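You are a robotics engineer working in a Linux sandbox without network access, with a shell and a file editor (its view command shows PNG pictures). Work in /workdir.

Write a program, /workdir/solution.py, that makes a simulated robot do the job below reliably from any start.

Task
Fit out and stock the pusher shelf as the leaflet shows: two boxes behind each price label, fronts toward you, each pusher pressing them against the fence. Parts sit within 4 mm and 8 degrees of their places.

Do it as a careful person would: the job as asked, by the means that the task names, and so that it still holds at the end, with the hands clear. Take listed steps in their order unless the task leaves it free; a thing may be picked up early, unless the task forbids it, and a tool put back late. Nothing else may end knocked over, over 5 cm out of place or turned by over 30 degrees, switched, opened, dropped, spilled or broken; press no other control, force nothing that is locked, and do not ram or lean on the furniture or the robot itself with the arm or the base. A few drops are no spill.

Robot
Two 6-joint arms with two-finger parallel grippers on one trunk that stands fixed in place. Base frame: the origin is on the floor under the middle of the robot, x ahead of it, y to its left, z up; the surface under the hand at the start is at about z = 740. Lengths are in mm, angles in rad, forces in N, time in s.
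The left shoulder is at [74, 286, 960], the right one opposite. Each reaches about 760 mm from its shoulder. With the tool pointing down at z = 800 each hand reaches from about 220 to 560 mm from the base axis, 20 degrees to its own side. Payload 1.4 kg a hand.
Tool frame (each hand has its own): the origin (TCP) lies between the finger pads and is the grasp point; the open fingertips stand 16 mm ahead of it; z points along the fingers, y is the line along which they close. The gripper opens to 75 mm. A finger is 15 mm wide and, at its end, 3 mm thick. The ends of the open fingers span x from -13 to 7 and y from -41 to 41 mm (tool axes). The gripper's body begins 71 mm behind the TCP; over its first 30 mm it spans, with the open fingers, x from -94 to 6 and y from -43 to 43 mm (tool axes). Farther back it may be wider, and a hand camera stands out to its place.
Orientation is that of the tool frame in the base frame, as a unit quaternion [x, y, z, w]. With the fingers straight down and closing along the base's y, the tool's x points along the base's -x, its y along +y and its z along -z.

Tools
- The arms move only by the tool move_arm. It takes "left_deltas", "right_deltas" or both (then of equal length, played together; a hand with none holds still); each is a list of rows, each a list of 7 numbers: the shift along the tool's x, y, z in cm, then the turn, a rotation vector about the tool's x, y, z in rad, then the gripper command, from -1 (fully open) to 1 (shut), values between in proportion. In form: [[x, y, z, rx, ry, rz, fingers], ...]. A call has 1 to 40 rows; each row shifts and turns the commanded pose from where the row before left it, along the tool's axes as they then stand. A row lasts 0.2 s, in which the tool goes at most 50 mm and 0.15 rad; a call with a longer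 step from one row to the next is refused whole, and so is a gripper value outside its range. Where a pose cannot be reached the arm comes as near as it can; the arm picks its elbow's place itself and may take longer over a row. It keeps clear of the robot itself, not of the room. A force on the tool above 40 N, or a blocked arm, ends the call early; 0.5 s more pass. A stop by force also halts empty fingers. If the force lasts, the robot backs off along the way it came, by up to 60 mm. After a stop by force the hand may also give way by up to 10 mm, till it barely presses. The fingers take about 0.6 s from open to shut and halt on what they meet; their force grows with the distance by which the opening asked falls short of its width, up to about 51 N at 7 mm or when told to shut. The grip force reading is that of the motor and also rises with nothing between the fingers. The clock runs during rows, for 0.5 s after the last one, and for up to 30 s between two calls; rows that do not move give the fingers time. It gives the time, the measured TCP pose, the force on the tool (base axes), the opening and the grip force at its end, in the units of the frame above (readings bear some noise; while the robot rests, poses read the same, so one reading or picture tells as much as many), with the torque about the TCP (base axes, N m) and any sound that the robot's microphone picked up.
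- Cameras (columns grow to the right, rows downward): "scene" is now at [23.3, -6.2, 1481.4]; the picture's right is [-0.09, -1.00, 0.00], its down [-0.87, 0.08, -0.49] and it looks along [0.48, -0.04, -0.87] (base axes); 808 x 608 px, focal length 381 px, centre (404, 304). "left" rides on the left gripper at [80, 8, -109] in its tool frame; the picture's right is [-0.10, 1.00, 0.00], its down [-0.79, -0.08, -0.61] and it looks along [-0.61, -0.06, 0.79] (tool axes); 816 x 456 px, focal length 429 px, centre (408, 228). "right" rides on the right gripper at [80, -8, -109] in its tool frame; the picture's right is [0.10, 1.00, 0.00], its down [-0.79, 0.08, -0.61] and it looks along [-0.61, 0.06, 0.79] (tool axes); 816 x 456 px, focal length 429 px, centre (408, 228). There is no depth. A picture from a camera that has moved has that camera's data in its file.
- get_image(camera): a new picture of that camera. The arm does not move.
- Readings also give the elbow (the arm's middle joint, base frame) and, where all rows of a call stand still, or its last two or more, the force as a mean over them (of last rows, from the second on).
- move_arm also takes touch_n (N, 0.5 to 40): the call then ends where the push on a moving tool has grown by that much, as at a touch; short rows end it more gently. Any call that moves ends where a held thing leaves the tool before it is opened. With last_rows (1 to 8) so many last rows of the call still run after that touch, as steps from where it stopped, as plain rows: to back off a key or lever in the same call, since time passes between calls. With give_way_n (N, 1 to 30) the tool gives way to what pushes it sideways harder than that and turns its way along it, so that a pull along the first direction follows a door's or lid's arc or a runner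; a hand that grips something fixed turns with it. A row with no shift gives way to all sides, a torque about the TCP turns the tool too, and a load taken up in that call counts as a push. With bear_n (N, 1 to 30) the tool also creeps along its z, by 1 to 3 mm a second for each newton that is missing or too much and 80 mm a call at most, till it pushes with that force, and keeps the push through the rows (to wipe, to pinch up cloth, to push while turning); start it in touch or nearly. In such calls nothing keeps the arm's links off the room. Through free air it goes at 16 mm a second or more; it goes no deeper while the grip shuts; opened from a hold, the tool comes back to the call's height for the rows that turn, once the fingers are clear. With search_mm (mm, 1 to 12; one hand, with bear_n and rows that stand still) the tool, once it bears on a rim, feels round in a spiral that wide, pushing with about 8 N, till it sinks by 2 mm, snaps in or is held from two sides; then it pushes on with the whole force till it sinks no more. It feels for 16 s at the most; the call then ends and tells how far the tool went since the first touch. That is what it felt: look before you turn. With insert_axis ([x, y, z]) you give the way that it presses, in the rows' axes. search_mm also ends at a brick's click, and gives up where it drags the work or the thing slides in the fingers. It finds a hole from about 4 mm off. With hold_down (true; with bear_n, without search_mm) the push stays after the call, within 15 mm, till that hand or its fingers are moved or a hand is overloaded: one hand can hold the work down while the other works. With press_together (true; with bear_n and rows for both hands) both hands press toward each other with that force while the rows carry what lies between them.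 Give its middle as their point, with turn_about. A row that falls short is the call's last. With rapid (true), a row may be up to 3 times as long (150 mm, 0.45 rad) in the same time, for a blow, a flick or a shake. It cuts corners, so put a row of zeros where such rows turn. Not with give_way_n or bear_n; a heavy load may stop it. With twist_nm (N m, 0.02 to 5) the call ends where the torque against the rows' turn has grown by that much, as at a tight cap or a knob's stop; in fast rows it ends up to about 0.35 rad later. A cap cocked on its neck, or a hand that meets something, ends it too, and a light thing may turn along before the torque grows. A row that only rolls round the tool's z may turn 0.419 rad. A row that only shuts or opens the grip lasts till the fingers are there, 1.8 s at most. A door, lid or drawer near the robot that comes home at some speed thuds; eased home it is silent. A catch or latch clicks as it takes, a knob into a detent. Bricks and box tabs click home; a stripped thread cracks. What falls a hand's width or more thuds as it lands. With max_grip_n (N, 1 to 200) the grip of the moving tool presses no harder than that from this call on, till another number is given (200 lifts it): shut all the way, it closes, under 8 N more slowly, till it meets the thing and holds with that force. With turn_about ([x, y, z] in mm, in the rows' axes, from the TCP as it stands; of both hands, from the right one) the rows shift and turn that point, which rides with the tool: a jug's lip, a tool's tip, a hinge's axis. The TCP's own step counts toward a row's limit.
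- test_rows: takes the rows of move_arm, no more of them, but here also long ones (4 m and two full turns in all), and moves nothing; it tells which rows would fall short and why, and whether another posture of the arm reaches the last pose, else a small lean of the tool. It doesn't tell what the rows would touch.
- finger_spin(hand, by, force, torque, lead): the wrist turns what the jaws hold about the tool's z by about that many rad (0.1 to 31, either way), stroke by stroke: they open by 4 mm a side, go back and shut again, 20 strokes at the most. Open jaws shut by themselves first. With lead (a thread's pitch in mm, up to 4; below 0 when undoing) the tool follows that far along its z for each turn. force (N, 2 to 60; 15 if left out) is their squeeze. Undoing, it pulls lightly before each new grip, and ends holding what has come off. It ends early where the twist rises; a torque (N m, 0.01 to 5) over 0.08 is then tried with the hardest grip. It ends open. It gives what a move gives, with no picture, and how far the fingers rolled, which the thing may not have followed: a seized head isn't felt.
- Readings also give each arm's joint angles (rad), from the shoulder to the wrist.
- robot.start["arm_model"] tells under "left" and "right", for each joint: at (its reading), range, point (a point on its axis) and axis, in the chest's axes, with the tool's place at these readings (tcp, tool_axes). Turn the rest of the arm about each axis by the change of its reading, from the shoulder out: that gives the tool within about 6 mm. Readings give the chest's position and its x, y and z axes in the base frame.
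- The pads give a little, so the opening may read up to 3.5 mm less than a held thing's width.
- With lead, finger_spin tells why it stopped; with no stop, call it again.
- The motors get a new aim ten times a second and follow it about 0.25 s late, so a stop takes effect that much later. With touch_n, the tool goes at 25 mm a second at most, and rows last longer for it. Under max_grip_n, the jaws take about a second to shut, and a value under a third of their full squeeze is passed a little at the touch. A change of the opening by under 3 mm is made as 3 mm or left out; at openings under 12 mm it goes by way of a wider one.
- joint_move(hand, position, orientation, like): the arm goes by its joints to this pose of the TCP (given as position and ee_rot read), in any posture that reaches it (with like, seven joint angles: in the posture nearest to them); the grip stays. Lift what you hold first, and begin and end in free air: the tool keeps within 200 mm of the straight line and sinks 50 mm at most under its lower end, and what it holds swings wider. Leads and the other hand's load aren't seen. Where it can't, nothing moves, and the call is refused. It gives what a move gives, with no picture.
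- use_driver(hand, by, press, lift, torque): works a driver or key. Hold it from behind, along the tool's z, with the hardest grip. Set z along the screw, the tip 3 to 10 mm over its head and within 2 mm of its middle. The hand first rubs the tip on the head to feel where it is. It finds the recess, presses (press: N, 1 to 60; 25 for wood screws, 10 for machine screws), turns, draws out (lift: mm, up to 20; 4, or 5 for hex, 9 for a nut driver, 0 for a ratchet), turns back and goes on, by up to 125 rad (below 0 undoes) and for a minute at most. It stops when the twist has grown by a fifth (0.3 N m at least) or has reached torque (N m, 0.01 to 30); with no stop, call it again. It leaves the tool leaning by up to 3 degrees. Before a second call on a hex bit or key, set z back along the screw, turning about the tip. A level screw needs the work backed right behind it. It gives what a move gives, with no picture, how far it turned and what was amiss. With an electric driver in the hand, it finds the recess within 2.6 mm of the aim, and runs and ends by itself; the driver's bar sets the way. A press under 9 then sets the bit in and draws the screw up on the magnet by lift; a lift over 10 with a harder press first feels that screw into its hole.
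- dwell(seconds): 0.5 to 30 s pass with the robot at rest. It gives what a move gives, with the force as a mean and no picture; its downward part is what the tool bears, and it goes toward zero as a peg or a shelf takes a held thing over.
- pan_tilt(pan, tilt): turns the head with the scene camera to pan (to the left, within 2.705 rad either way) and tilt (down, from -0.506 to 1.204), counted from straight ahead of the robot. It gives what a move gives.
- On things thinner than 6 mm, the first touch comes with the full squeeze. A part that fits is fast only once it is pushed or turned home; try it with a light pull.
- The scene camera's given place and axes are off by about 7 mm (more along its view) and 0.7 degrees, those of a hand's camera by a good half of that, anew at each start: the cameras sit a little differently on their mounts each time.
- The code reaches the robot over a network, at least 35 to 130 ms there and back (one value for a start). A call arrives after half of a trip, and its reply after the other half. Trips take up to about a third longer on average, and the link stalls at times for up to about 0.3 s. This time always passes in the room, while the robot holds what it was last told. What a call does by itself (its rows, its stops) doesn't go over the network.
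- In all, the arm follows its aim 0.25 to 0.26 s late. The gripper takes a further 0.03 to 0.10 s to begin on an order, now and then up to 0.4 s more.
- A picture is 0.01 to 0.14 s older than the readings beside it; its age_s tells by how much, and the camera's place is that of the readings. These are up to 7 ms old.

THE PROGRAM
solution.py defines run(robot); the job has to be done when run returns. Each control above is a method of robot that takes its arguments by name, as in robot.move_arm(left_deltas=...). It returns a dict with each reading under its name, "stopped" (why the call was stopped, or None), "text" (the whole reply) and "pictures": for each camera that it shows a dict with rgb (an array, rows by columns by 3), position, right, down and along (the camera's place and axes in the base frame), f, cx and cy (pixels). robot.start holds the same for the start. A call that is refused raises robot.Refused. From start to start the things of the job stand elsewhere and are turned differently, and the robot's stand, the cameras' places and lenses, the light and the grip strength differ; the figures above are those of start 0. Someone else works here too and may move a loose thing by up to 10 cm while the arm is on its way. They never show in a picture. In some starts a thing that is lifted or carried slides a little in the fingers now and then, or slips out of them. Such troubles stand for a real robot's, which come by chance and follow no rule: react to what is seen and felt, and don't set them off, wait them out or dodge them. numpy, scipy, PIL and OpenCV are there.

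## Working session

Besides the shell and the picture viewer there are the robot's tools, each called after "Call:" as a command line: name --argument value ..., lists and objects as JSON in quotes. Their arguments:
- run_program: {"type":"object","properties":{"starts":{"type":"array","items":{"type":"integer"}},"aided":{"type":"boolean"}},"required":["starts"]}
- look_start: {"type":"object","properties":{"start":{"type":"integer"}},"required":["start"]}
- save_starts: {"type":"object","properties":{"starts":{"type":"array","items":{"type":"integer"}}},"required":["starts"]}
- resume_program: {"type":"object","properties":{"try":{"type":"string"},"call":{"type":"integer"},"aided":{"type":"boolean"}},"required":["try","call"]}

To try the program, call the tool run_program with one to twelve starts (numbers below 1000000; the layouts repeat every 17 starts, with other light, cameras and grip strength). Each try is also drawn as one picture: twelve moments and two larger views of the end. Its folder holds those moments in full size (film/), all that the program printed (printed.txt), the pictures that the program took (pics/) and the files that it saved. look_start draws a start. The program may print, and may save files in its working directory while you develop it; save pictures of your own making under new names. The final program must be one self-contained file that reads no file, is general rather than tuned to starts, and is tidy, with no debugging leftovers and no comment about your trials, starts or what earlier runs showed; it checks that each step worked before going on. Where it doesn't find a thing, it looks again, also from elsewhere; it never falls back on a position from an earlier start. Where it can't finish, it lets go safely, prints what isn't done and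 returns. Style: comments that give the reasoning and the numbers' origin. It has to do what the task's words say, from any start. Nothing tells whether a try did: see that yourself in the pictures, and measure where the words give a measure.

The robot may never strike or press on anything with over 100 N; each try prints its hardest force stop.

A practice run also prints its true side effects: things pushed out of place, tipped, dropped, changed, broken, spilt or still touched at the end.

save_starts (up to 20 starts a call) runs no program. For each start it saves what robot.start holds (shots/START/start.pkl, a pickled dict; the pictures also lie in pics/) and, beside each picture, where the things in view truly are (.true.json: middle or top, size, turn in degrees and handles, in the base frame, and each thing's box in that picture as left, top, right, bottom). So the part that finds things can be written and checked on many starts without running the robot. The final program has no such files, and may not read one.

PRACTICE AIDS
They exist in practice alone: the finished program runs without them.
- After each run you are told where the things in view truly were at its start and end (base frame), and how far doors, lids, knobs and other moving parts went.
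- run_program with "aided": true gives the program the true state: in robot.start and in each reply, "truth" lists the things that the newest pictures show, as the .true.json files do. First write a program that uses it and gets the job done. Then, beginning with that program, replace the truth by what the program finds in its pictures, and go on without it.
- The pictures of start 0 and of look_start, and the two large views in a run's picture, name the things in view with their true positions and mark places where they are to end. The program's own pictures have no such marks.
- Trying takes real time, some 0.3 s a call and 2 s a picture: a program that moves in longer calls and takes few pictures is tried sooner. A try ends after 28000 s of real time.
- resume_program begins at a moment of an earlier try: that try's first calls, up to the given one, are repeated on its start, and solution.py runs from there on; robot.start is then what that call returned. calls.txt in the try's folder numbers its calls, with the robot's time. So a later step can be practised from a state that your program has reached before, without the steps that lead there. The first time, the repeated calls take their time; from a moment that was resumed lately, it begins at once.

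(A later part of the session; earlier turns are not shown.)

```bash
cd /workdir; cat src/e_planning.py
```

```text
# ------------------------------------------------------------------ room to move

TIGHT, ROOMY, WIDE = 1, 6, 14                   # clearances: the least, the wanted, and in travel


def skin(solids, gap=7):
    """Points along the edges of eight-cornered solids, and more thinly over their faces."""
    points = []
    for corners in solids:
        cube = corners.reshape(2, 2, 2, 3)
        counts = [int(np.linalg.norm(np.diff(cube, axis=k), axis=-1).max() / gap) + 1 for k in range(3)]
        index = np.indices(np.add(counts, 1)).reshape(3, -1).T
        outer = ((index == 0) | (index == counts)).sum(1)
        share = (index / counts)[(outer > 1) | ((outer == 1) & ((index % 3 == 0).sum(1) > 1))]
        weights = np.stack([1 - share, share], -1)
        points.append(np.einsum("ni,nj,nk,ijkc->nc", *weights.swapaxes(0, 1), cube))
    return np.vstack(points)


@functools.cache
def hand_points(opening):
    return skin(hand_solids(opening))


@functools.cache
def own_points(kind):
    return skin([block(*zip(s.min(0), s.max(0))) for s in SHAPES[kind].solids])


def solids_of(things):
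    return [put(t.T, s) for t in things for s in t.shape.solids]


class Relief:
    """Heights of solids that stand on the table, grown by a clearance. What is clear of them
    can also rise straight up."""

    CORNER, CELLS = np.array([-100, -850]), np.array([1100, 1700])      # a cell is 1 mm wide

    def __init__(self, solids):
        height = np.full(self.CELLS, TABLE, np.float32)
        for corners in solids:
            cells = self.cells(corners)
            low, high = cells.min(0), cells.max(0) + 1
            inside = cv2.fillConvexPoly(np.zeros(high - low, np.uint8),
                                        cv2.convexHull((cells - low)[:, ::-1].astype(np.int32)), 1) > 0
            faces = ConvexHull(corners).equations
            faces = faces[faces[:, 2] > 0.3]
            xy = self.CORNER + low + np.argwhere(inside)
            top = (-(xy @ faces[:, :2].T + faces[:, 3]) / faces[:, 2]).min(1)
            patch = height[low[0]:high[0], low[1]:high[1]]
            patch[inside] = np.maximum(patch[inside], top)
        self.heights = {c: cv2.dilate(height, np.ones((2 * c + 1,) * 2)) for c in (TIGHT, ROOMY, WIDE)}

    def cells(self, points):
        return (points[..., :2] - self.CORNER + 0.5).astype(int).clip(0, self.CELLS - 1)

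    def gap(self, T, points, clearance=TIGHT):
        """For each pose, how high the lowest of its points stays above the relief."""
        P = put_all(T, points)
        at = self.cells(P)
        return (P[..., 2] - self.heights[clearance][at[..., 0], at[..., 1]]).min(-1)


# The robot's own stand: its plate, the post of the head and the feet of the arms.
STAND = [block((-80, 160), (-425, 425), (TABLE, 895)), block((-80, 0), (-45, 45), (TABLE, 1500))]
STAND += [block((0, 125), (300 * s - 60, 300 * s + 60), (TABLE, 1000)) for s in (-1, 1)]


def detours(arm, q):
    """Postures above q by which a move can leave it or come to it."""
    T = links(arm.side, q)[3]
    out = T[:3, 3] * [1, 1, 0] - [60, 300 * arm.side, 0]
    out /= np.linalg.norm(out)
    found = [q]
    for up in (40, 90, 160):
        for back in (0, 15, 35, 60, 100, -40):
            raised = solve_joints(arm.side, pose(np.array([0, 0, up]) - back * out) @ T)
            if joint_room(raised) > 0.03:
                found.append(raised)
                break
    return found + [q - [0, angle, 0, 0, 0, 0] for angle in (0.2, 0.45)]


def outside(ground, points):
    """How far points lie outside the part of the table that is known to be there."""
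    rim = ConvexHull(ground).equations
    return (points[..., :2] @ rim[:, :2].T + rim[:, 2]).max(-1)


def course(arm, a, b):
    """Closely spaced postures from a to b. Going evenly in the joints stays within their ranges,
    but takes a held thing round in a bow and tilts it, so that goes straight where it can."""
    shares = np.linspace(0, 1, int(np.abs(b - a).sum() / 0.03) + 2)
    even = a + (b - a) * shares[:, None]
    if not arm.held:
        return even
    T = links(arm.side, even)[3] @ arm.grip
    ends, yaws = T[[0, -1]], np.unwrap(yaw_of(T))[[0, -1]]
    leans = turn(2, -yaws) @ pose(R=ends[:, :3, :3])
    line = np.c_[1 - shares, shares] @ np.c_[ends[:, :3, 3], yaws]
    T = pose(line[:, :3]) @ turn(2, line[:, 3]) @ np.array([blend(*leans, share) for share in shares])
    straight = solve_joints(arm.side, T @ inv(arm.grip))
    possible = joint_room(straight).min() > min(joint_room(even).min() - 0.01, 0.03)
    return straight if possible and np.abs(np.diff(straight, axis=0)).max() < 0.1 else even


def route(arm, goal, points, relief, ground):
    """Courses that take the points of hand and load to the goal posture, or None. Only near its
    two ends may the way come closer to things than the wide clearance. If it can be done, a held
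    thing stays upright and above the table: should it slip out, it then lands there on its foot."""
    ends = np.array([arm.true_links(q)[3] for q in (arm.q, goal)])
    # Where the hand now is, it may well seem to touch what it has just left; it must not get deeper.
    least = min(relief.gap(ends[0], points) - 1, 0)

    def clear(a, b):
        T = arm.true_links(course(arm, a, b))[3]
        far = np.minimum(*(np.abs((T - end)[:, :2]).dot([150, 150, 150, 1]).max(1) for end in ends)) > 25
        return ((relief.gap(T, points) > (least if a is arm.q else 0)).all()
                and (relief.gap(T[far], points, WIDE) > (30 if arm.held else WIDE)).all())

    def cost(way):
        length = np.linalg.norm(np.diff(way, axis=0), axis=1).sum()
        if not arm.held:
            return length
        T = arm.true_links(np.vstack([course(arm, a, b) for a, b in zip(way, way[1:])]))[3] @ arm.grip
        return length + max(outside(ground, T[:, :3, 3]).max(), 0) / 10 + 30 * (1 - T[:, 2, 2].min())

    starts = [q for q in detours(arm, arm.q) if clear(arm.q, q)]
    goals = [q for q in detours(arm, goal) if clear(q, goal)]
    ways = []
    for a, b in itertools.product(starts, goals):
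        # Half way it may pass higher, or farther from the stand, where a long thing has room to turn.
        half = (a + b) / 2
        outward = solve_joints(arm.side, shift(x=100) @ links(arm.side, half)[3])
        ways += [[a, *middle, b] for middle in ([], [half - [0, 0.3, 0, 0, 0, 0]], [outward])]
    for way in sorted(ways, key=lambda way: cost([arm.q, *way, goal])):
        if joint_room(np.array(way)).min() > -0.02 and all(map(clear, way, way[1:])):
            return [course(arm, a, b) for a, b in zip([arm.q] + way, way + [goal]) if a is not b]
    return None


def looks_at(arm, target, distances):
    """Reachable tool poses whose camera has the target in the part of its picture that the
    fingers leave free."""
    ray = arm.mount[:3, :3] @ [0, -0.27, 0.96]
    T = np.array([pose(target) @ turn(2, yaw * DEG) @ turn(1, -tilt * DEG) @ turn(0, roll * DEG) @ DOWN
                  @ pose(-arm.mount[:3, 3] - distance * ray)
                  for yaw in range(-180, 180, 20) for tilt in (-20, 0, 15, 30)
                  for roll in (-30, -15, 0, 15, 30) for distance in distances])
    return T[arm.room(T) > 0.1]


# ------------------------------------------------------------------ choosing grips

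# Ways to pinch: quarter turns from closing across the thickness, the width between the pads,
# offsets along the thing, and the height of the TCP. Fence and strip are taken high, so that the
# fingertips stay above the shelf's walls and the fingers' thick part above the dividers.
# A soap box swings in the fingers unless it is held over its middle.
PINCHES = {
    "divider": [(0, 2.9, (0, 25, 50), 49)],
    "fence": [(0, 3.6, range(0, 100, 10), 44)],
    "strip": [(0, 10.8, range(0, 100, 15), 30)],
    "fallen strip": [(0, 30, (30, 45, 60), 18.5)],
    "rose": [(0, 42, (0,), 66)],
    "tea": [(0, 42, (0,), 66)],
    "plaster": [(0, 40, (0, 12), 74), (1, 66, (0,), 76)],
}
PICK_PLAY = (26, 14, 5)                         # by how much the fingers open beyond the width
RISE = 45                                       # lifts the fingertips clear of any of these things
RELAY_COST = 6                                  # of setting a thing down on the way, as against awkward grips
CROSSING_COST = 4.5                             # of reaching over the middle lane, whose boxes hide the shelf
TIP = 15                                        # from the TCP to the fingertips

# A fallen box is too wide for the fingers, but a fingertip that presses on the edge above its foot
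# and draws outward levers it up. Pressed more than 9 mm from the edge, it slides instead. The way of
# the tip, inward and up from that edge: above, 12 N deep for the soft arm, outward, and away.
TIPPING = [(7, 8), (7, -28), (-35, -30), (-60, -20)]


class Grip:
    """The tool's pose in a thing's axes as it takes hold (`take`) and once the thing lies flat
    between the pads (`T`). The two differ for a slanted pinch, which lengthens the reach: it has
    one pad over a top edge and the other fingertip against a face."""

    def __init__(self, kind, quarters, width, offset, height, tilt, slant=0):
        top = SHAPES[kind].high[2]
        self.width, self.tilt, self.slant, self.depth = width, tilt, slant, top - height + TIP - 0.55 * abs(slant)
        self.edge = turn(2, quarters * np.pi / 2) @ shift(offset, np.sign(slant) * width / 2, top)
        self.take, self.T, self.span = self.pose_at(slant), self.pose_at(0), self.span_at(slant)
        self.release = max(width + (8 if width > 20 else 4), 13)     # the gripper skips narrower ones
        self.cost = (offset / (12 if kind in LANES else 45)) ** 2 + (tilt / 30) ** 2 + abs(slant) / 4 + quarters % 2

    def span_at(self, slant):
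        return (self.width + self.depth * np.sin(np.abs(slant) * DEG)) / np.cos(slant * DEG)

    def pose_at(self, slant):
        between = shift(0, -np.sign(self.slant) * self.span_at(slant) / 2, TIP - self.depth)
        return self.edge @ turn(0, slant * DEG) @ between @ turn(1, -self.tilt * DEG) @ DOWN

    def held_at(self, opening):
        """The tool's pose on the thing; the opening tells how much of a slant is left."""
        slants = np.linspace(0, self.slant, 36)
        return self.pose_at(slants[np.abs(self.span_at(slants) - opening).argmin()])


@functools.cache
def grips_for(kind, awkward=False):
    """Awkward grips, slanted or off the middle, only serve to bring a box to a better place."""
    slants, shares = ((0, 10, 15, 20, 25, 30, 35, 40), (0.35, 0.7)) if awkward else ((0,), ())

    def both_ways(values):
        return sorted({s * v for v in values for s in (-1, 1)})

    return [Grip(kind, quarters + half, width, offset, height, tilt, slant)
            for quarters, width, offsets, height in PINCHES[kind] for half in (0, 2)
            for offset in both_ways([*offsets, *np.multiply(shares, SHAPES[kind].high[quarters])])
            for tilt in (-30, -25, -20, -10, 0, 10, 20, 30, 40, 50) for slant in both_ways(slants)]


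def hover(arm, T, rise, astride=False):
    """Tool poses above T, and the lean (degrees) that they need to stay in reach, or inf.
    Fingers that are astride a thing have to come and go in the plane of their pads."""
    leans = np.array([0, 6, 12, 18])
    T = T[..., None, :, :]
    up = [0, 0, 1] - astride * T[..., :3, 1] * T[..., 2:3, 1]
    up *= rise / np.linalg.norm(up, axis=-1, keepdims=True)
    above = pose(T[..., :3, 3] + up, (turn(1, -leans * DEG) @ T)[..., :3, :3])
    reached = arm.room(above) > 0.05
    first = reached.argmax(-1)
    return (np.take_along_axis(above, first[..., None, None, None], -3)[..., 0, :, :],
            np.where(reached.any(-1), leans[first], np.inf))


class Stop:
    """A pose T at which a thing is left; the hand comes to it from `rise` above and `beyond`
    farther from the robot. A box is slid on from there to the first of the `ends` that the hand
    can get to. `side` tells which arm should serve it."""

    def __init__(self, T, rise=RISE, beyond=0, cost=0.0, exact=False, ends=None, side=0, crossing=CROSSING_COST):
        self.T, self.rise, self.beyond, self.exact, self.ends = T, rise, beyond, exact, ends
        self.costs = {name: cost + (crossing if side == -SIDE[name] else 0) for name in SIDE}


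def reach_costs(arm, poses, holds, rise, exact=False, astride=False):
    """Cost of each tool pose on a thing (columns) at each pose of it (rows); inf where out of reach."""
    T = poses[:, None] @ np.array(holds)
    room = arm.room(T)
    cost = np.full(room.shape, np.inf)
    ok = room > 0.06
    cost[ok] = 0.15 / room[ok] + hover(arm, T[ok], rise, astride)[1] * (1000 if exact else 0.15)
    return np.where(cost < 100, cost, np.inf)


class Planner:
    """Finds how to bring one thing to a goal among the others, by way of the table if it has to
    change hands or be turned further than a wrist can."""

    def __init__(self, arms, thing, others, ground):
        self.arms, self.thing, self.ground = arms, thing, ground
        self.others, self.itself = Relief(others), Relief(solids_of([thing]))

    def access(self, arm, T, rise, opening, astride=False):
        """Cost of the closeness to other things on the way down to T; inf if the hand touches."""
        above = hover(arm, T, rise, astride)[0]
        way, points = np.array([blend(T, above, k) for k in (0, 0.3, 0.6, 1)]), hand_points(round(opening))
        if self.others.gap(way, points).min() < 2:
            return np.inf
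        return 2 * (self.others.gap(way, points, ROOMY).min() < 10)

    def opening(self, arm, grip):
        """The widest opening with which the hand gets astride the thing and nothing else, and its cost."""
        T = self.thing.T @ grip.take
        for k, play in enumerate(PICK_PLAY):
            opening = min(grip.span + play, 75)
            # The widest is worth having only if it leaves a few mm to other things too.
            shutting = [hand_points(round(width)) for width in np.arange(grip.span + 3, opening + 9 * (k == 0), 5)]
            if self.itself.gap(T, hand_points(round(opening))) > 2 and all(self.others.gap(T, p) > 0 for p in shutting):
                cost = self.access(arm, T, RISE, opening, True) + k ** 4
                if cost < np.inf:
                    return opening, cost
        return 0, np.inf

    def leaving(self, arm, grip, stop):
        """Cost of letting go at a stop."""
        if self.itself.gap(self.thing.T @ grip.T, hand_points(60)) < 2:
            return np.inf
        return self.access(arm, stop.T @ grip.T, stop.rise, grip.release)

    def ways(self, grips, stops=None):
        """The cheapest (cost, arm, grip, stop) to let go at one of the stops; without stops, to
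        take the thing where it is."""
        found, holds = [], [g.T if stops else g.take for g in grips]
        places = stops or [Stop(self.thing.T)]
        for arm in self.arms:
            costs = np.vstack([reach_costs(arm, s.T[None], holds, s.rise, s.exact, not stops) + s.costs[arm.name]
                               for s in places])
            costs += [g.cost + arm.mishaps[g] for g in grips]
            done = set()
            for k in np.argsort(costs, None)[:np.isfinite(costs).sum()]:
                stop, grip = places[k // len(grips)], grips[k % len(grips)]
                if grip not in done and len(done) < 200:
                    extra = self.leaving(arm, grip, stop) if stops else self.opening(arm, grip)[1]
                    if extra < np.inf:
                        found.append((costs.flat[k] + extra, arm, grip, stop))
                        done.add(grip)
        return sorted(found, key=lambda way: way[0])

    def spots(self):
        """Free poses on the part of the table that is known to be there."""
        low, high = self.ground.min(0), self.ground.max(0)
        T = standing(*np.mgrid[low[0]:high[0]:22, low[1]:high[1]:40, 0:2 * np.pi:np.pi / 8].reshape(3, -1))
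        shape = self.thing.shape
        foot = block(*zip(shape.low[:2], shape.high[:2]), [0])
        T = T[outside(self.ground, put_all(T, foot)).max(1) < 0]
        base = skin([block(*zip(shape.low[:2] - 8, shape.high[:2] + 8), (0, 1))])
        return T[in_parts(lambda part: self.others.gap(part, base, ROOMY), T) > -1]

    def resting_place(self, arm, hold, wish):
        """A stop on the table near the wished pose for the thing as it is held, or None."""
        spots = np.vstack([wish[None], self.spots()])
        costs = reach_costs(arm, spots, [hold], RISE)[:, 0] + np.abs(spots - wish)[:, :2].dot([1, 1, 0, 0.02]).sum(1)
        for k in np.argsort(costs)[:min(np.isfinite(costs).sum(), 500)]:
            if self.access(arm, spots[k] @ hold, RISE, arm.release) < np.inf:
                return Stop(spots[k])
        return None

    def first_leg(self, goals, limit):
        """The cost of getting to one of the goals, and the hand, grip and stop of the first carry
        toward it, or None. No way by the table is sought that would cost more than the limit."""
        grips = grips_for(self.thing.kind)
        takes, gives = self.ways(grips), self.ways(grips, goals)
        if not takes and self.thing.kind in LANES:
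            takes = self.ways(grips_for(self.thing.kind, awkward=True))
        direct = [(a[0] + b[0], *b[1:]) for a in takes for b in gives if a[1:3] == b[1:3]]
        best = min(direct, key=lambda way: way[0], default=None)
        limit = min(limit, best[0]) if best else limit
        if takes and gives and limit > takes[0][0] + gives[0][0] + RELAY_COST:
            return self.relay(takes, gives, limit) or best
        return best

    def relay(self, takes, gives, limit):
        """The cost, hand and grip among `takes`, and the spot on the table, that best lead on to `gives`."""
        spots = self.spots()
        legs = [np.hstack([reach_costs(way[1], spots, [way[2].T], RISE) + way[0] for way in ways[:60]])
                for ways in (takes, gives)]
        # Clearance is dear to work out, so it is added only for the pair that looks best so far.
        checked = [np.zeros(leg.shape, bool) for leg in legs]
        for _ in range(1500):
            total = legs[0].min(1) + legs[1].min(1) + RELAY_COST
            if not len(total) or total.min() >= limit:
                break
            at = total.argmin()
            pair = [leg[at].argmin() for leg in legs]
            if all(c[at, k] for c, k in zip(checked, pair)):
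                return total[at], *takes[pair[0]][1:3], Stop(spots[at])
            for leg, c, k, ways in zip(legs, checked, pair, (takes, gives)):
                if not c[at, k]:
                    _, arm, grip, _ = ways[k]
                    leg[at, k] += self.access(arm, spots[at] @ grip.T, RISE, min(grip.width + PICK_PLAY[0], 75))
                    c[at, k] = True
        return None

    def shove(self, distance, overrun, fixed, depth):
        """The hand and the two tool poses between which its shut fingers move a pusher by this
        distance along its track, or None. The fingertips reach `depth` down its plate. The soft arm
        has to be sent beyond the mark, and springs on by up to `overrun` when the pusher gives.
        `fixed` is the relief without the boxes that go along with the pusher."""
        lean, aside, roll = np.mgrid[0:51:7, -60:61:15, -105:106:35].reshape(3, -1) * DEG
        tip = self.thing.T @ shift(z=self.thing.shape.high[2] - depth)
        T = tip @ turn(1, -lean) @ turn(0, aside) @ turn(2, roll) @ DOWN @ shift(z=-TIP)
        points, backs, sign = hand_points(0), np.arange(6, 44, 2), np.sign(distance)
        clear = np.array([self.itself.gap(shift(-sign * b) @ T, points, ROOMY) > 0 for b in backs])
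        free = clear & [self.others.gap(shift(-sign * b) @ T, points) > 1 for b in backs]
        back = backs[free.argmax(0)]
        starts = shift(-sign * back) @ T
        ends = shift(distance + sign * (ROOMY - backs[clear.argmax(0)])) @ T
        # The farther back the tips have to stay, the more of a ramp the finger is to the plate's edge.
        costs = np.where(free.any(0), back / 4 + 2 * (lean ** 2 + aside ** 2), np.inf)
        found = []
        for arm in self.arms:
            reach = costs + np.maximum(*(reach_costs(arm, poses, [pose()], 35)[:, 0]
                                         for poses in (starts, shift(overrun) @ ends)))
            for k in np.argsort(reach)[:min(np.isfinite(reach).sum(), 150)]:
                way = np.array([blend(starts[k], ends[k], share) for share in np.linspace(0, 1, 12)])
                if self.others.gap(way, points, ROOMY).min() > 4:
                    found.append((reach[k], arm, starts[k], ends[k]))
                    break
                if fixed.gap(way, points).min() > 1:
                    touching = (self.others.gap(way, points) < 1).sum()
                    found.append((reach[k] + 5 + touching, arm, starts[k], ends[k]))
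        return min(found, key=lambda way: way[0])[1:] if found else None

    def stroke(self, T, path, yaws):
        """The hand, and its poses in the axes of a fallen thing at T, that take the tip of the shut
        fingers along a path, or None. They turn their thin side toward the yaw, and lean that way."""
        angles = itertools.product(yaws, range(0, 41, 10), range(-45, 46, 15), (0, 180))
        yaw, lean, aside, roll = np.transpose(list(angles)) * DEG
        hands = turn(2, yaw) @ turn(0, lean) @ turn(1, aside) @ turn(2, roll) @ DOWN @ shift(z=-TIP)
        ways = pose(path) @ hands[:, None]
        costs = np.array([reach_costs(arm, (T @ ways).reshape(-1, 4, 4), [pose()], RISE).reshape(len(ways), -1).max(1)
                          for arm in self.arms]) + ((lean / DEG - 25) / 15) ** 2 + (aside / DEG / 30) ** 2
        for k in np.argsort(costs, None)[:np.isfinite(costs).sum()]:
            if self.others.gap(T @ ways[k % len(ways)], hand_points(0), ROOMY).min() > 2:
                return self.arms[k // len(ways)], ways[k % len(ways)]
        return None

    def tipping(self, T):
        """The stroke that tips a box, which lies at T, back on its foot, or None."""
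        shape = self.thing.shape
        upright = T @ shift(y=shape.low[1]) @ turn(0, np.pi / 2) @ shift(y=shape.high[1] + 5)
        if self.others.gap(upright, own_points(self.thing.kind)) < 0:
            return None
        return self.stroke(T, [(0, shape.low[1] + inward, shape.high[2] + up) for inward, up in TIPPING], [0])

    def dragging(self):
        """The stroke that drags a fallen thing by its middle to the nearest place where there is
        room to stand it up, or None. A fingertip holds better on it than it does on the table."""
        thing, top = self.thing, self.thing.shape.high[2]
        points = own_points(thing.kind)
        core = points - 4 * np.sign(points) * [1, 1, 0]         # it may be touching something
        for distance, angle in itertools.product(range(40, 260, 25), np.arange(16) * np.pi / 8):
            along = np.array([np.cos(angle), np.sin(angle), 0])
            path = np.linspace(0, distance, 10)[:, None] * along
            T, ends = thing.T @ pose(path), thing.T @ pose([path[-1], path[-1] - 25 * along])    # it may lag
            if (outside(self.ground, T[-1, :3, 3]) < 0 and self.others.gap(T, core).min() > -1
                    and self.others.gap(ends, points, WIDE).min() > -1
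                    and (thing.item == "strip" or all(map(self.tipping, ends)))
                    and (found := self.stroke(thing.T, path[::3] + [0, 0, top], (0, 90, 180, 270)))):
                # The soft arm presses with about 6 N when sent 16 mm too deep, and then trails by as much.
                arm, way = found
                return arm, pose([[0, 0, 8], [0, 0, -16], 16 * along - [0, 0, 16]]) @ way[[0, 0, -1]]
        return None


def meetings():
    """Where a hand may hold a fallen strip out to the other: above the pushers, midway between the
    arms, and with its top edge raised half way toward the other hand. Both can reach all of these."""
    return [Stop(standing(340, 0, (90 + side * yaw) * DEG, 890) @ turn(0, np.pi / 4), 0, side=side, crossing=np.inf)
            for side in SIDE.values() for yaw in (30, 60, 90, 120)]


def seat_goals(shelf, kind, y=0):
    """Where a part sits in the shelf. Dividers and the fence fit either way round. Each is brought
    down on the side of its seat that is away from the pushers, which stand only 3 mm from the fence."""
    x, yaws, beyond = {"divider": (POCKET_X, (0, 180), 8), "fence": (FENCE_X, (-90, 90), -14),
                       "strip": (RIB_X, (-90,), -5)}[kind]
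    return [Stop(shelf.T @ standing(x, y, yaw * DEG, FLOOR), 30, beyond, exact=True) for yaw in yaws]


def lane_goals(shelf, kind, boxes):
    """Where a box may be lowered into its lane, behind the fence or the boxes that are there. At the
    end of the arm's reach it leans toward the robot, far less than the 24 degrees at which it would
    tip. It then ends farther back, in the way of the next box or of the finger that frees the pusher."""
    half, height = SHAPES[kind].high[1:]
    # The fingers pass above the fence, but need 14 mm between two boxes.
    front, barrier, slack = FENCE_FACE + 3, FLOOR + SHAPES["fence"].high[2] - DECK, 5
    for box in boxes:
        front, barrier, slack = put(inv(shelf.T) @ box.T, box.shape.corners)[:, 0].max() + 14, height, 10
    backs, leans = np.transpose(sorted((gap + barrier * np.sin(lean * DEG), lean)
                                       for lean in (0, 4, 8, 12, 15) for gap in (0, 4, 9, 13, 17)))
    T = shelf.T @ shift(front + backs, LANES[kind], DECK) @ turn(1, -leans * DEG) @ standing(half, 0, -np.pi / 2, 0)
    costs, side = (backs / slack) ** 2 + leans / 6, {"rose": 1, "tea": 0, "plaster": -1}[kind]
    return [Stop(T[k], 64, 0, costs[k], True, T[:k + 1], side) for k in range(len(T))]
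```

```bash
cd /workdir; cat src/f_finding.py
```

```text
# ------------------------------------------------------------------ finding things

KIT = {"strip": 1, "rose": 2, "tea": 2, "plaster": 2, "fence": 1, "divider": 4}    # plainest first
FOUND = 0.38                                    # real things rate 0.42 to 0.8, clutter up to 0.36
MATCHED = 0.36                                  # edges that lie at random match up to about 0.3
UNMOVED = 0.1                                   # bonus of the place at which a thing was before

# Logarithms of red and of blue over green, measured against the table's colour.
TINTS = {"grey": (0, 0), "shelf": (-0.055, 0.08), "fence": (-0.07, 0.02), "pusher": (0.66, -0.9),
         "rose": (0.19, 0.1), "tea": (-0.155, -0.21), "plaster": (-0.13, 0.17), "strip": (-0.7, -0.88)}


def tint(rgb):
    log = np.log(np.maximum(rgb, 3))
    return log[..., [0, 2]] - log[..., 1:2]


@functools.cache
def edge_samples(kind):
    """Points on a shape's edges, with the edge's direction and the normals of the two faces that
    meet there. Short edges get more than their share, since they tell where a long thing ends."""
    rows = []
    for solid in SHAPES[kind].solids:
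        part = Shape([solid])
        for a, b in part.corners[part.edges]:
            faces = part.planes[np.abs(part.planes @ np.c_[np.r_[a, 1], np.r_[b, 1]]).max(1) < 1e-3, :3]
            count = int(np.sqrt(np.linalg.norm(b - a)) / 1.6)
            rows += [(a + (b - a) * (k + 0.5) / count, b - a, *faces[:2]) for k in range(count)]
    return tuple(np.array(column, np.float32) for column in zip(*rows))


class Finder:
    """Searches a picture, of about 2 mm a pixel, for things that stand on the table."""

    def __init__(self, view):
        self.view, self.field = view, view.edge_field(0.8)
        view.hidden[[0, -1]] = view.hidden[:, [0, -1]] = True   # stands for all outside the picture
        self.grid = np.indices(view.size).T.reshape(-1, 2)
        x, y, _ = view.on_level(self.grid, TABLE).T
        ahead = (np.abs(x - 480) < 220) & (np.abs(y) < 500) & ~view.hidden.ravel()     # mostly table
        tints = tint(cv2.GaussianBlur(view.image, (0, 0), 0.8))
        tints -= np.median(tints.reshape(-1, 2)[ahead], 0)
        nearest = np.argmin([((tints - np.float32(t)) ** 2).sum(-1) for t in TINTS.values()], 0)
        self.tinted = {kind: (nearest == k) & ~view.hidden for k, kind in enumerate(TINTS)}
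        self.tinted["divider"] = self.tinted["leaflet"] = nearest <= 2
        self.tinted |= {"fallen " + item: self.tinted[item] for item in KIT}

    def lookup(self, image, uv):
        u, v = np.moveaxis((uv + 0.5).astype(int).clip(0, self.view.size - 1), -1, 0)
        return image[v, u]

    def colour_share(self, kind, poses, taken):
        """How much of a thing has its colour at each pose. Dividers are as grey as the table; for
        them the table beside the foot is looked at too, which rules out the table's edge and legs."""
        across, up = {"fence": ([0], [0.6]), "divider": ([-2.5, 0, 2.5], [0, 1])}.get(kind, ([-0.6, 0.6], [1]))
        points = block(np.linspace(-0.9, 0.9, 7), across, up) * SHAPES[kind].high
        uv = self.view.pixels(put_all(poses, points))
        shown = ~self.lookup(self.view.hidden, uv)
        right = self.lookup(self.tinted[kind] | (taken & (kind == "divider")), uv)
        return (right & shown).sum(1) / np.maximum(shown.sum(1), 0.7 * len(points))

    def edge_share(self, kind, poses, taken):
        """How well a thing's edges show at each pose, leaving out the pixels already taken."""
        X, along, *faces = edge_samples(kind)
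        M = (inv(self.view.T) @ poses).astype(np.float32)
        P, along = put_all(M, X), along @ np.swapaxes(M[:, :3, :3], 1, 2)
        eye = inv(M)[:, :3, 3]
        facing = np.maximum(*(eye @ n.T - (n * X).sum(1) for n in faces)) > 0
        flat = P[..., :2] / np.maximum(P[..., 2:], 1)
        uv, tangent = self.view.centre + self.view.f * flat, along[..., :2] - flat * along[..., 2:]
        strength = -(self.lookup(self.field, uv) * doubled(tangent)).sum(-1) / ((tangent ** 2).sum(-1) + 1)
        counted = facing & ~self.lookup(taken, uv)
        return (strength * counted).sum(1) / np.maximum(counted.sum(1), 0.7 * facing.sum(1))

    def proposals(self, kind, taken, inside):
        """Poses at which an edge in the picture is the middle of one of the thing's top edges."""
        shape = SHAPES[kind]
        near = cv2.dilate(self.tinted[kind].astype(np.uint8), np.ones((5, 5))) > 0
        at = self.grid[((np.linalg.norm(self.field, axis=2) > 0.3) & near & ~taken).ravel()]
        angle = np.arctan2(*self.lookup(self.field, at).T[::-1]) / 2
        a, b = (self.view.on_level(at + k * np.c_[-np.sin(angle), np.cos(angle)], TABLE + shape.high[2])
                for k in (0, 1))
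        lines = standing(a[:, 0], a[:, 1], np.arctan2(*(b - a).T[1::-1]) % np.pi - np.pi)[inside(a)]
        sides = shape.corners[shape.corners[:, 2] == shape.high[2], 1]
        offsets = (sides.min(), sides.max()) if np.ptp(sides) > 5 else [sides.mean()]
        return np.vstack([lines @ turn(2, k * 3.5 / shape.high[0]) @ shift(y=-offset)
                          for k in range(-3, 4) for offset in offsets])

    def rate(self, thing, known, taken):
        """Fit a thing to the picture, and rate it by its edges and its colour."""
        view, camera = self.view, (self.view.T, self.view.C)
        thing.C, view.C = spread((6, 3, 0), (0, 0, 3)), spread(0.3, 0.05)
        match = fit(view, [thing], known + [thing], (2, 1.2, 0.7))[0][0]
        view.T, view.C = camera
        edges, colour = (share(thing.kind, thing.T[None], taken)[0] for share in (self.edge_share, self.colour_share))
        return np.sqrt(max(match * edges * colour, 0))

    def search(self, kind, known, inside, earlier=()):
        """The rating of the best place for one more thing of this kind, and the thing there.
        `inside` tells at which points it may stand. One of the `earlier` things may come back,
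        with a bonus for being where it was."""
        view, tips = self.view, np.outer([-1, 1], [SHAPES[kind].high[0], 0, 0])
        taken = view.hidden | view.cover(solids_of(known), 1)
        poses = self.proposals(kind, taken, inside)
        colours = in_parts(lambda part: self.colour_share(kind, part, taken), poses)
        poses, colours = poses[colours > 0.4], colours[colours > 0.4]
        scores = colours ** 2 * in_parts(lambda part: self.edge_share(kind, part, taken), poses)
        found = [(self.rate(Thing(kind, old.T), known, taken) + UNMOVED, old) for old in earlier]
        for _ in range(min(len(poses), 6)):
            thing = Thing(kind, poses[scores.argmax()])
            scores[np.abs(put_all(poses, tips) - put(thing.T, tips)).max((1, 2)) < 9] = -1
            found.append((self.rate(thing, known, taken), thing))
        return max(found, key=lambda rated: rated[0], default=(0.0, None))

    def shelf(self):
        """The shelf, from its three orange pushers, or None. A wooden floor has their colour too."""
        _, _, stats, centres = cv2.connectedComponentsWithStats(
            cv2.morphologyEx(self.tinted["pusher"].astype(np.uint8), cv2.MORPH_OPEN, np.ones((5, 5))))
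        points = self.view.on_level(centres[1:][np.argsort(-stats[1:, cv2.CC_STAT_AREA])], TABLE + 58)
        points = points[(np.abs(points[:, :2] - [480, 0]) < [230, 450]).all(1)][:12]
        ys = np.array(list(LANES.values()))
        for left, middle, right in itertools.permutations(points, 3):
            T = standing(*middle[:2], np.arctan2(*(left - right)[1::-1]) - np.pi / 2) @ shift(-PUSHER_X, -ys[1])
            if np.abs(put(T, block([PUSHER_X], ys, [58])) - [left, middle, right]).max() < 12:
                shelf = Thing("shelf", T)
                if locate(self.view, shelf, [shelf], 12, 3)[0] > 0.45:
                    return Thing("shelf", shelf.T)
        return None

    def pusher_travel(self, lane, rest):
        """How far back a pusher stands from its pose at rest, or None if that doesn't show. Seen from
        the front, the top of its plate is the last orange along its track. A box may hide it; if that
        box stands well behind where two boxes reach, the pusher can only be on its lock."""
        def shows(tinted, travels, height):
            points = put_all(rest @ shift(travels), block([0], (-10, 0, 10), [height]))
            return self.lookup(self.tinted[tinted], self.view.pixels(points)).mean(1) > 0.5

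        travels = np.arange(-10, PUSHER_LOCK + 20)
        orange = shows("pusher", travels, SHAPES["pusher"].high[2])
        if orange.sum() > 1:
            return float(np.clip(travels[orange].max() - 3, 0, PUSHER_LOCK))
        lid = shows(lane, stocked_travel(lane) + np.arange(16, 28), DECK + SHAPES[lane].high[2])
        return PUSHER_LOCK if lid.mean() > 0.6 else None


def facing(view, thing, things):
    """1 if the thing's front is where its pose has it, -1 if opposite, 0 if this picture can't tell."""
    def shown(x, y, z):
        points = put(thing.T, block(x, y, z))
        uv = view.pixels(points)
        seen = view.shows(uv) & (view.cast(uv, things)[0] > put(inv(view.T), points)[:, 2] - 2)
        return sample(view.image, uv), seen

    (long, half, top), eye = thing.shape.high, put(inv(thing.T), view.T[:3, 3])
    side = np.sign(eye[1])
    if thing.kind in ("divider", "fence"):                      # alike on both sides
        return 1
    if thing.kind == "plaster":
        # Both faces bear the same print, but the name on the lid stands 3.5 mm behind the middle.
        x = np.linspace(-0.65, 0.65, 40) * long
        (back, a), (front, b) = (shown(x, s * np.arange(2.5, 8), [top]) for s in (1, -1))
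        if (a & b).sum() < 60:
            return 0
        darker = np.log(front[a & b].mean() / back[a & b].mean())
        return np.sign(darker) if abs(darker) > 0.06 else 0
    if abs(eye[1]) - half < 0.23 * np.linalg.norm(eye):         # print fades at a glancing angle
        return 0
    if thing.kind == "fallen strip":
        # The groove in its foot is a deeper green than its upper face, and its top edge a paler one.
        x = np.linspace(-0.9, 0.9, 60) * long
        (edge, a), (face, b) = shown(x, [side * half], np.arange(3, 8)), shown(x, (-5, 0, 5), [top])
        if min(a.mean(), b.mean()) < 0.3:
            return 0
        edge, face = (np.percentile(tint(colours).mean(1), 25) for colours in (edge[a], face[b]))
        note("   groove", side, edge / face)
        return -side if edge / face > 1 else side
    if thing.kind != thing.item:
        # The bar code on a box's foot is 16 mm high, the name on its lid 10 mm at the most.
        z = np.arange(4, top - 3)
        colours, seen = shown(np.arange(-24, 25), [side * half], z)
        if seen.mean() < 0.9:
            return 0
        stripes = np.linalg.norm(np.diff(np.log(colours + 3).reshape(-1, len(z), 3), axis=0), axis=2).mean(0)
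        note("   foot", thing.kind, side, (stripes > stripes.max() / 2).sum())
        return -side if (stripes > stripes.max() / 2).sum() > 13 else side
    if thing.kind == "strip":
        # Three white labels lie on its green front, one before each lane.
        x = side * (np.array(list(LANES.values()))[:, None] + np.linspace(-16, 16, 9)).ravel()
        (label, a), (green, b) = (shown(x + d, [side * half], (10, 14, 18)) for d in (0, side * 50))
        if (a & b).sum() < 20:
            return 0
        whiter = (tint(label) - tint(green))[a & b, 1].mean()
        return -side if whiter > 0.3 else side if whiter < 0.1 else 0
    # A soap box has bold print in front and small print behind. In blots of 2.5 to 7 mm the
    # brightness varies by 7 to 18 % on the one and by up to 3 % on the other.
    x = np.arange(7 - long, long - 7)
    colours, seen = shown(x, [side * half], np.arange(7, top - 7))
    seen = binary_erosion(seen.reshape(len(x), -1), iterations=7, border_value=1)
    if seen.sum() < 1200:
        return 0
    light = np.log(colours.mean(1) + 3).reshape(seen.shape) * seen
    fine, coarse = (gaussian_filter(light, mm)[seen] / gaussian_filter(1.0 * seen, mm)[seen] for mm in (2.5, 7))
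    bold = np.std(fine - coarse)
    return -side if bold > 0.055 else side if bold < 0.04 else 0


def perches(kind, seat):
    """The poses of a part in its seat, and with one end or both up on the rim."""
    return [seat @ shift(z=(a + b) / 2) @ turn(1, (a - b) / (2 * SHAPES[kind].high[0]))
            for a, b in itertools.product((0, SEATS[kind][0]), repeat=2)]


def seating(view, thing, things):
    """1 if a part sits in the seat that its pose gives, -1 if an end is still up on the rim (the
    pose then follows it), 0 if this picture can't tell."""
    seat, camera, results = thing.T, (view.T, view.C), []
    for thing.T in perches(thing.kind, seat):
        view.T, view.C = camera
        thing.C = spread((2, 0.7, 0.7), (1, 0.2, 0.3))
        match, count = fit(view, [thing], things, (2, 1.2, 0.7))
        results.append((match[0] * (count[0] > 60), thing.T))
    view.T, view.C = camera
    seated, raised = results[0], max(results[1:], key=lambda r: r[0])
    note("   seating", np.array([r[0] for r in results]))
    sure = abs(seated[0] - raised[0]) > 0.08 and max(seated[0], raised[0]) > 0.45
    thing.T = raised[1] if sure and raised[0] > seated[0] else seat
    return np.sign(seated[0] - raised[0]) * sure


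class World:
    """What is known of the things on the table."""

    def __init__(self, finder):
        self.shelf = finder.shelf()
        check(self.shelf, "the shelf is not in sight")
        self.pushers = {lane: Thing("pusher", self.pusher_at(lane, 0)) for lane in LANES}
        self.parts, self.unseen = [], []
        rating, self.leaflet = finder.search("leaflet", [self.shelf], lambda p: self.within(p, 250, 550, 300))
        check(rating > FOUND, "the leaflet is not in sight")
        self.ground = put(self.shelf.T, self.shelf.shape.corners)[:, :2]    # points known to lie on the table

    @property
    def things(self):
        return [self.shelf, self.leaflet, *self.pushers.values(), *self.parts]

    def solids(self, without=None):
        return STAND + solids_of(t for t in self.things if t is not without)

    def within(self, points, near, far, aside):
        x, y, _ = put(inv(self.shelf.T), points).T
        return (near < x) & (x < far) & (np.abs(y) < aside)

    def travel(self, lane):
        """How far a lane's pusher stands back from its rest."""
        return (inv(self.shelf.T) @ self.pushers[lane].T)[0, 3] - PUSHER_X

    def pusher_at(self, lane, travel):
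        return self.shelf.T @ shift(PUSHER_X + travel, LANES[lane])

    def boxes_in(self, lane):
        """The boxes that stand in a lane, from the back to the front."""
        return sorted((t for t in self.parts if t.home and t.kind == lane), key=lambda t: -t.T[0, 3])

    def close_up(self, lane):
        """Move a lane's boxes as far forward as its pusher must have pushed them."""
        limit = PUSHER_X + self.travel(lane) + SHAPES["pusher"].low[0]
        for box in self.boxes_in(lane):
            x, y = (inv(self.shelf.T) @ box.T)[:2, 3]
            if x > limit - box.shape.high[1]:
                x = limit - box.shape.high[1]
                box.T = self.shelf.T @ standing(x, y, -np.pi / 2, DECK)
            limit = x - box.shape.high[1]

    def missing(self):
        return list((collections.Counter(KIT) - collections.Counter(t.item for t in self.parts)).elements())

    def refine(self, view, used, wanted=None, reach=9):
        """Fit the camera and these things together, the wanted one after a search within `reach`.
        Returns each thing's match and number of points."""
        before = {t: t.T for t in used}
        if wanted:
            locate(view, wanted, self.things, reach, reach / 2.5)
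            before[wanted] = wanted.T if reach > 9 else before[wanted]
        for t in used:
            t.C = (None if t is self.shelf else spread((1.5, 0.3, 0), 0) if t.kind == "pusher" else
                   spread(1, (1.5, 0.3, 0.5)) if t.home else
                   spread((4, 4, 0), (0, 0, 2)) / (9 if t.inspected and t is not wanted else 1))
        found = dict(zip(used, zip(*fit(view, used, self.things, expected=before))))
        for t, (match, count) in found.items():
            # What sits in a seat or on a track is better known from that than from a picture.
            if t.kind == "pusher" or (t.home and t.kind not in LANES) or match < 0.34 or count < 30:
                t.T = before[t]
        return found

    def find_missing(self, finder, earlier=()):
        """Search a picture for the parts that are not accounted for."""
        def search(kind):
            return finder.search(kind, self.things, lambda p: self.within(p, -260, 320, 640),
                                 [t for t in earlier if t.kind == kind and t not in self.parts])

        for item in self.missing():
            rating, thing = search(item)
            note("   found", item, rating, thing in earlier)
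            if "fallen " + item in SHAPES and (rating < FOUND + UNMOVED or thing not in earlier):
                rating, thing = max((rating, thing), search("fallen " + item), key=lambda rated: rated[0])
                note("   or", thing and thing.kind, rating)
            if rating > FOUND:
                self.parts.append(thing)

    def check_stance(self, view, strip):
        """A dropped strip may lie flat, which looks much the same from above, or have caught on its rib.
        Keep the stance that explains the most edge points in a hand's picture."""
        others, seat = [t for t in self.things if t is not strip], self.shelf.T @ standing(RIB_X, 0, -np.pi / 2, FLOOR)
        rivals = [Thing(kind, standing(*strip.T[:2, 3], yaw_of(strip.T))) for kind in ("strip", "fallen strip")]
        if np.linalg.norm((strip.T - seat)[:2, 3]) < 60:
            rivals += [Thing("strip", T) for T in perches("strip", seat)]
        for rival in rivals:
            match, count = locate(view, rival, others + [rival], *((12, 2.5) if rival.on_shelf else (25, 5)))
            if match > 0.48 and match * count > 1.1 * np.prod(view.found[strip]):
                note("   stance", strip.kind, *view.found[strip], rival.kind, show(rival.T), match, count)
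                strip.become(rival.kind, rival.T)
                view.found[strip] = match, count

    def check_front(self, view, thing):
        """Turn a thing's pose round if its print shows it to be wrong. Returns what `facing` does."""
        sign = facing(view, thing, self.things)
        if sign < 0:
            thing.T = thing.T @ turn(2, np.pi)
        return sign

    def survey(self, finder):
        """Bring everything up to date from a picture of the head camera."""
        earlier, self.parts = [t for t in self.parts if not t.on_shelf], [t for t in self.parts if t.on_shelf]
        for lane, pusher in self.pushers.items():
            travel = finder.pusher_travel(lane, self.pusher_at(lane, 0))
            if travel is not None:
                pusher.T = self.pusher_at(lane, PUSHER_LOCK if travel > PUSHER_LOCK - 8 else travel * (travel > 8))
            self.close_up(lane)
        self.find_missing(finder, earlier)
        self.refine(finder.view, self.things)
        self.unseen = [t for t in earlier if t not in self.parts]
        self.recall()

    def recall(self):
        """What the head camera didn't show is still there until a closer look says otherwise."""
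        for thing in self.unseen[:]:
            if thing.item in self.missing():
                thing.inspected = False
                self.parts.append(thing)
                self.unseen.remove(thing)

    def note_ground(self, thing):
        ground = np.vstack([self.ground, put(thing.T, thing.shape.corners)[:, :2]])
        self.ground = ground[ConvexHull(ground).vertices]
```

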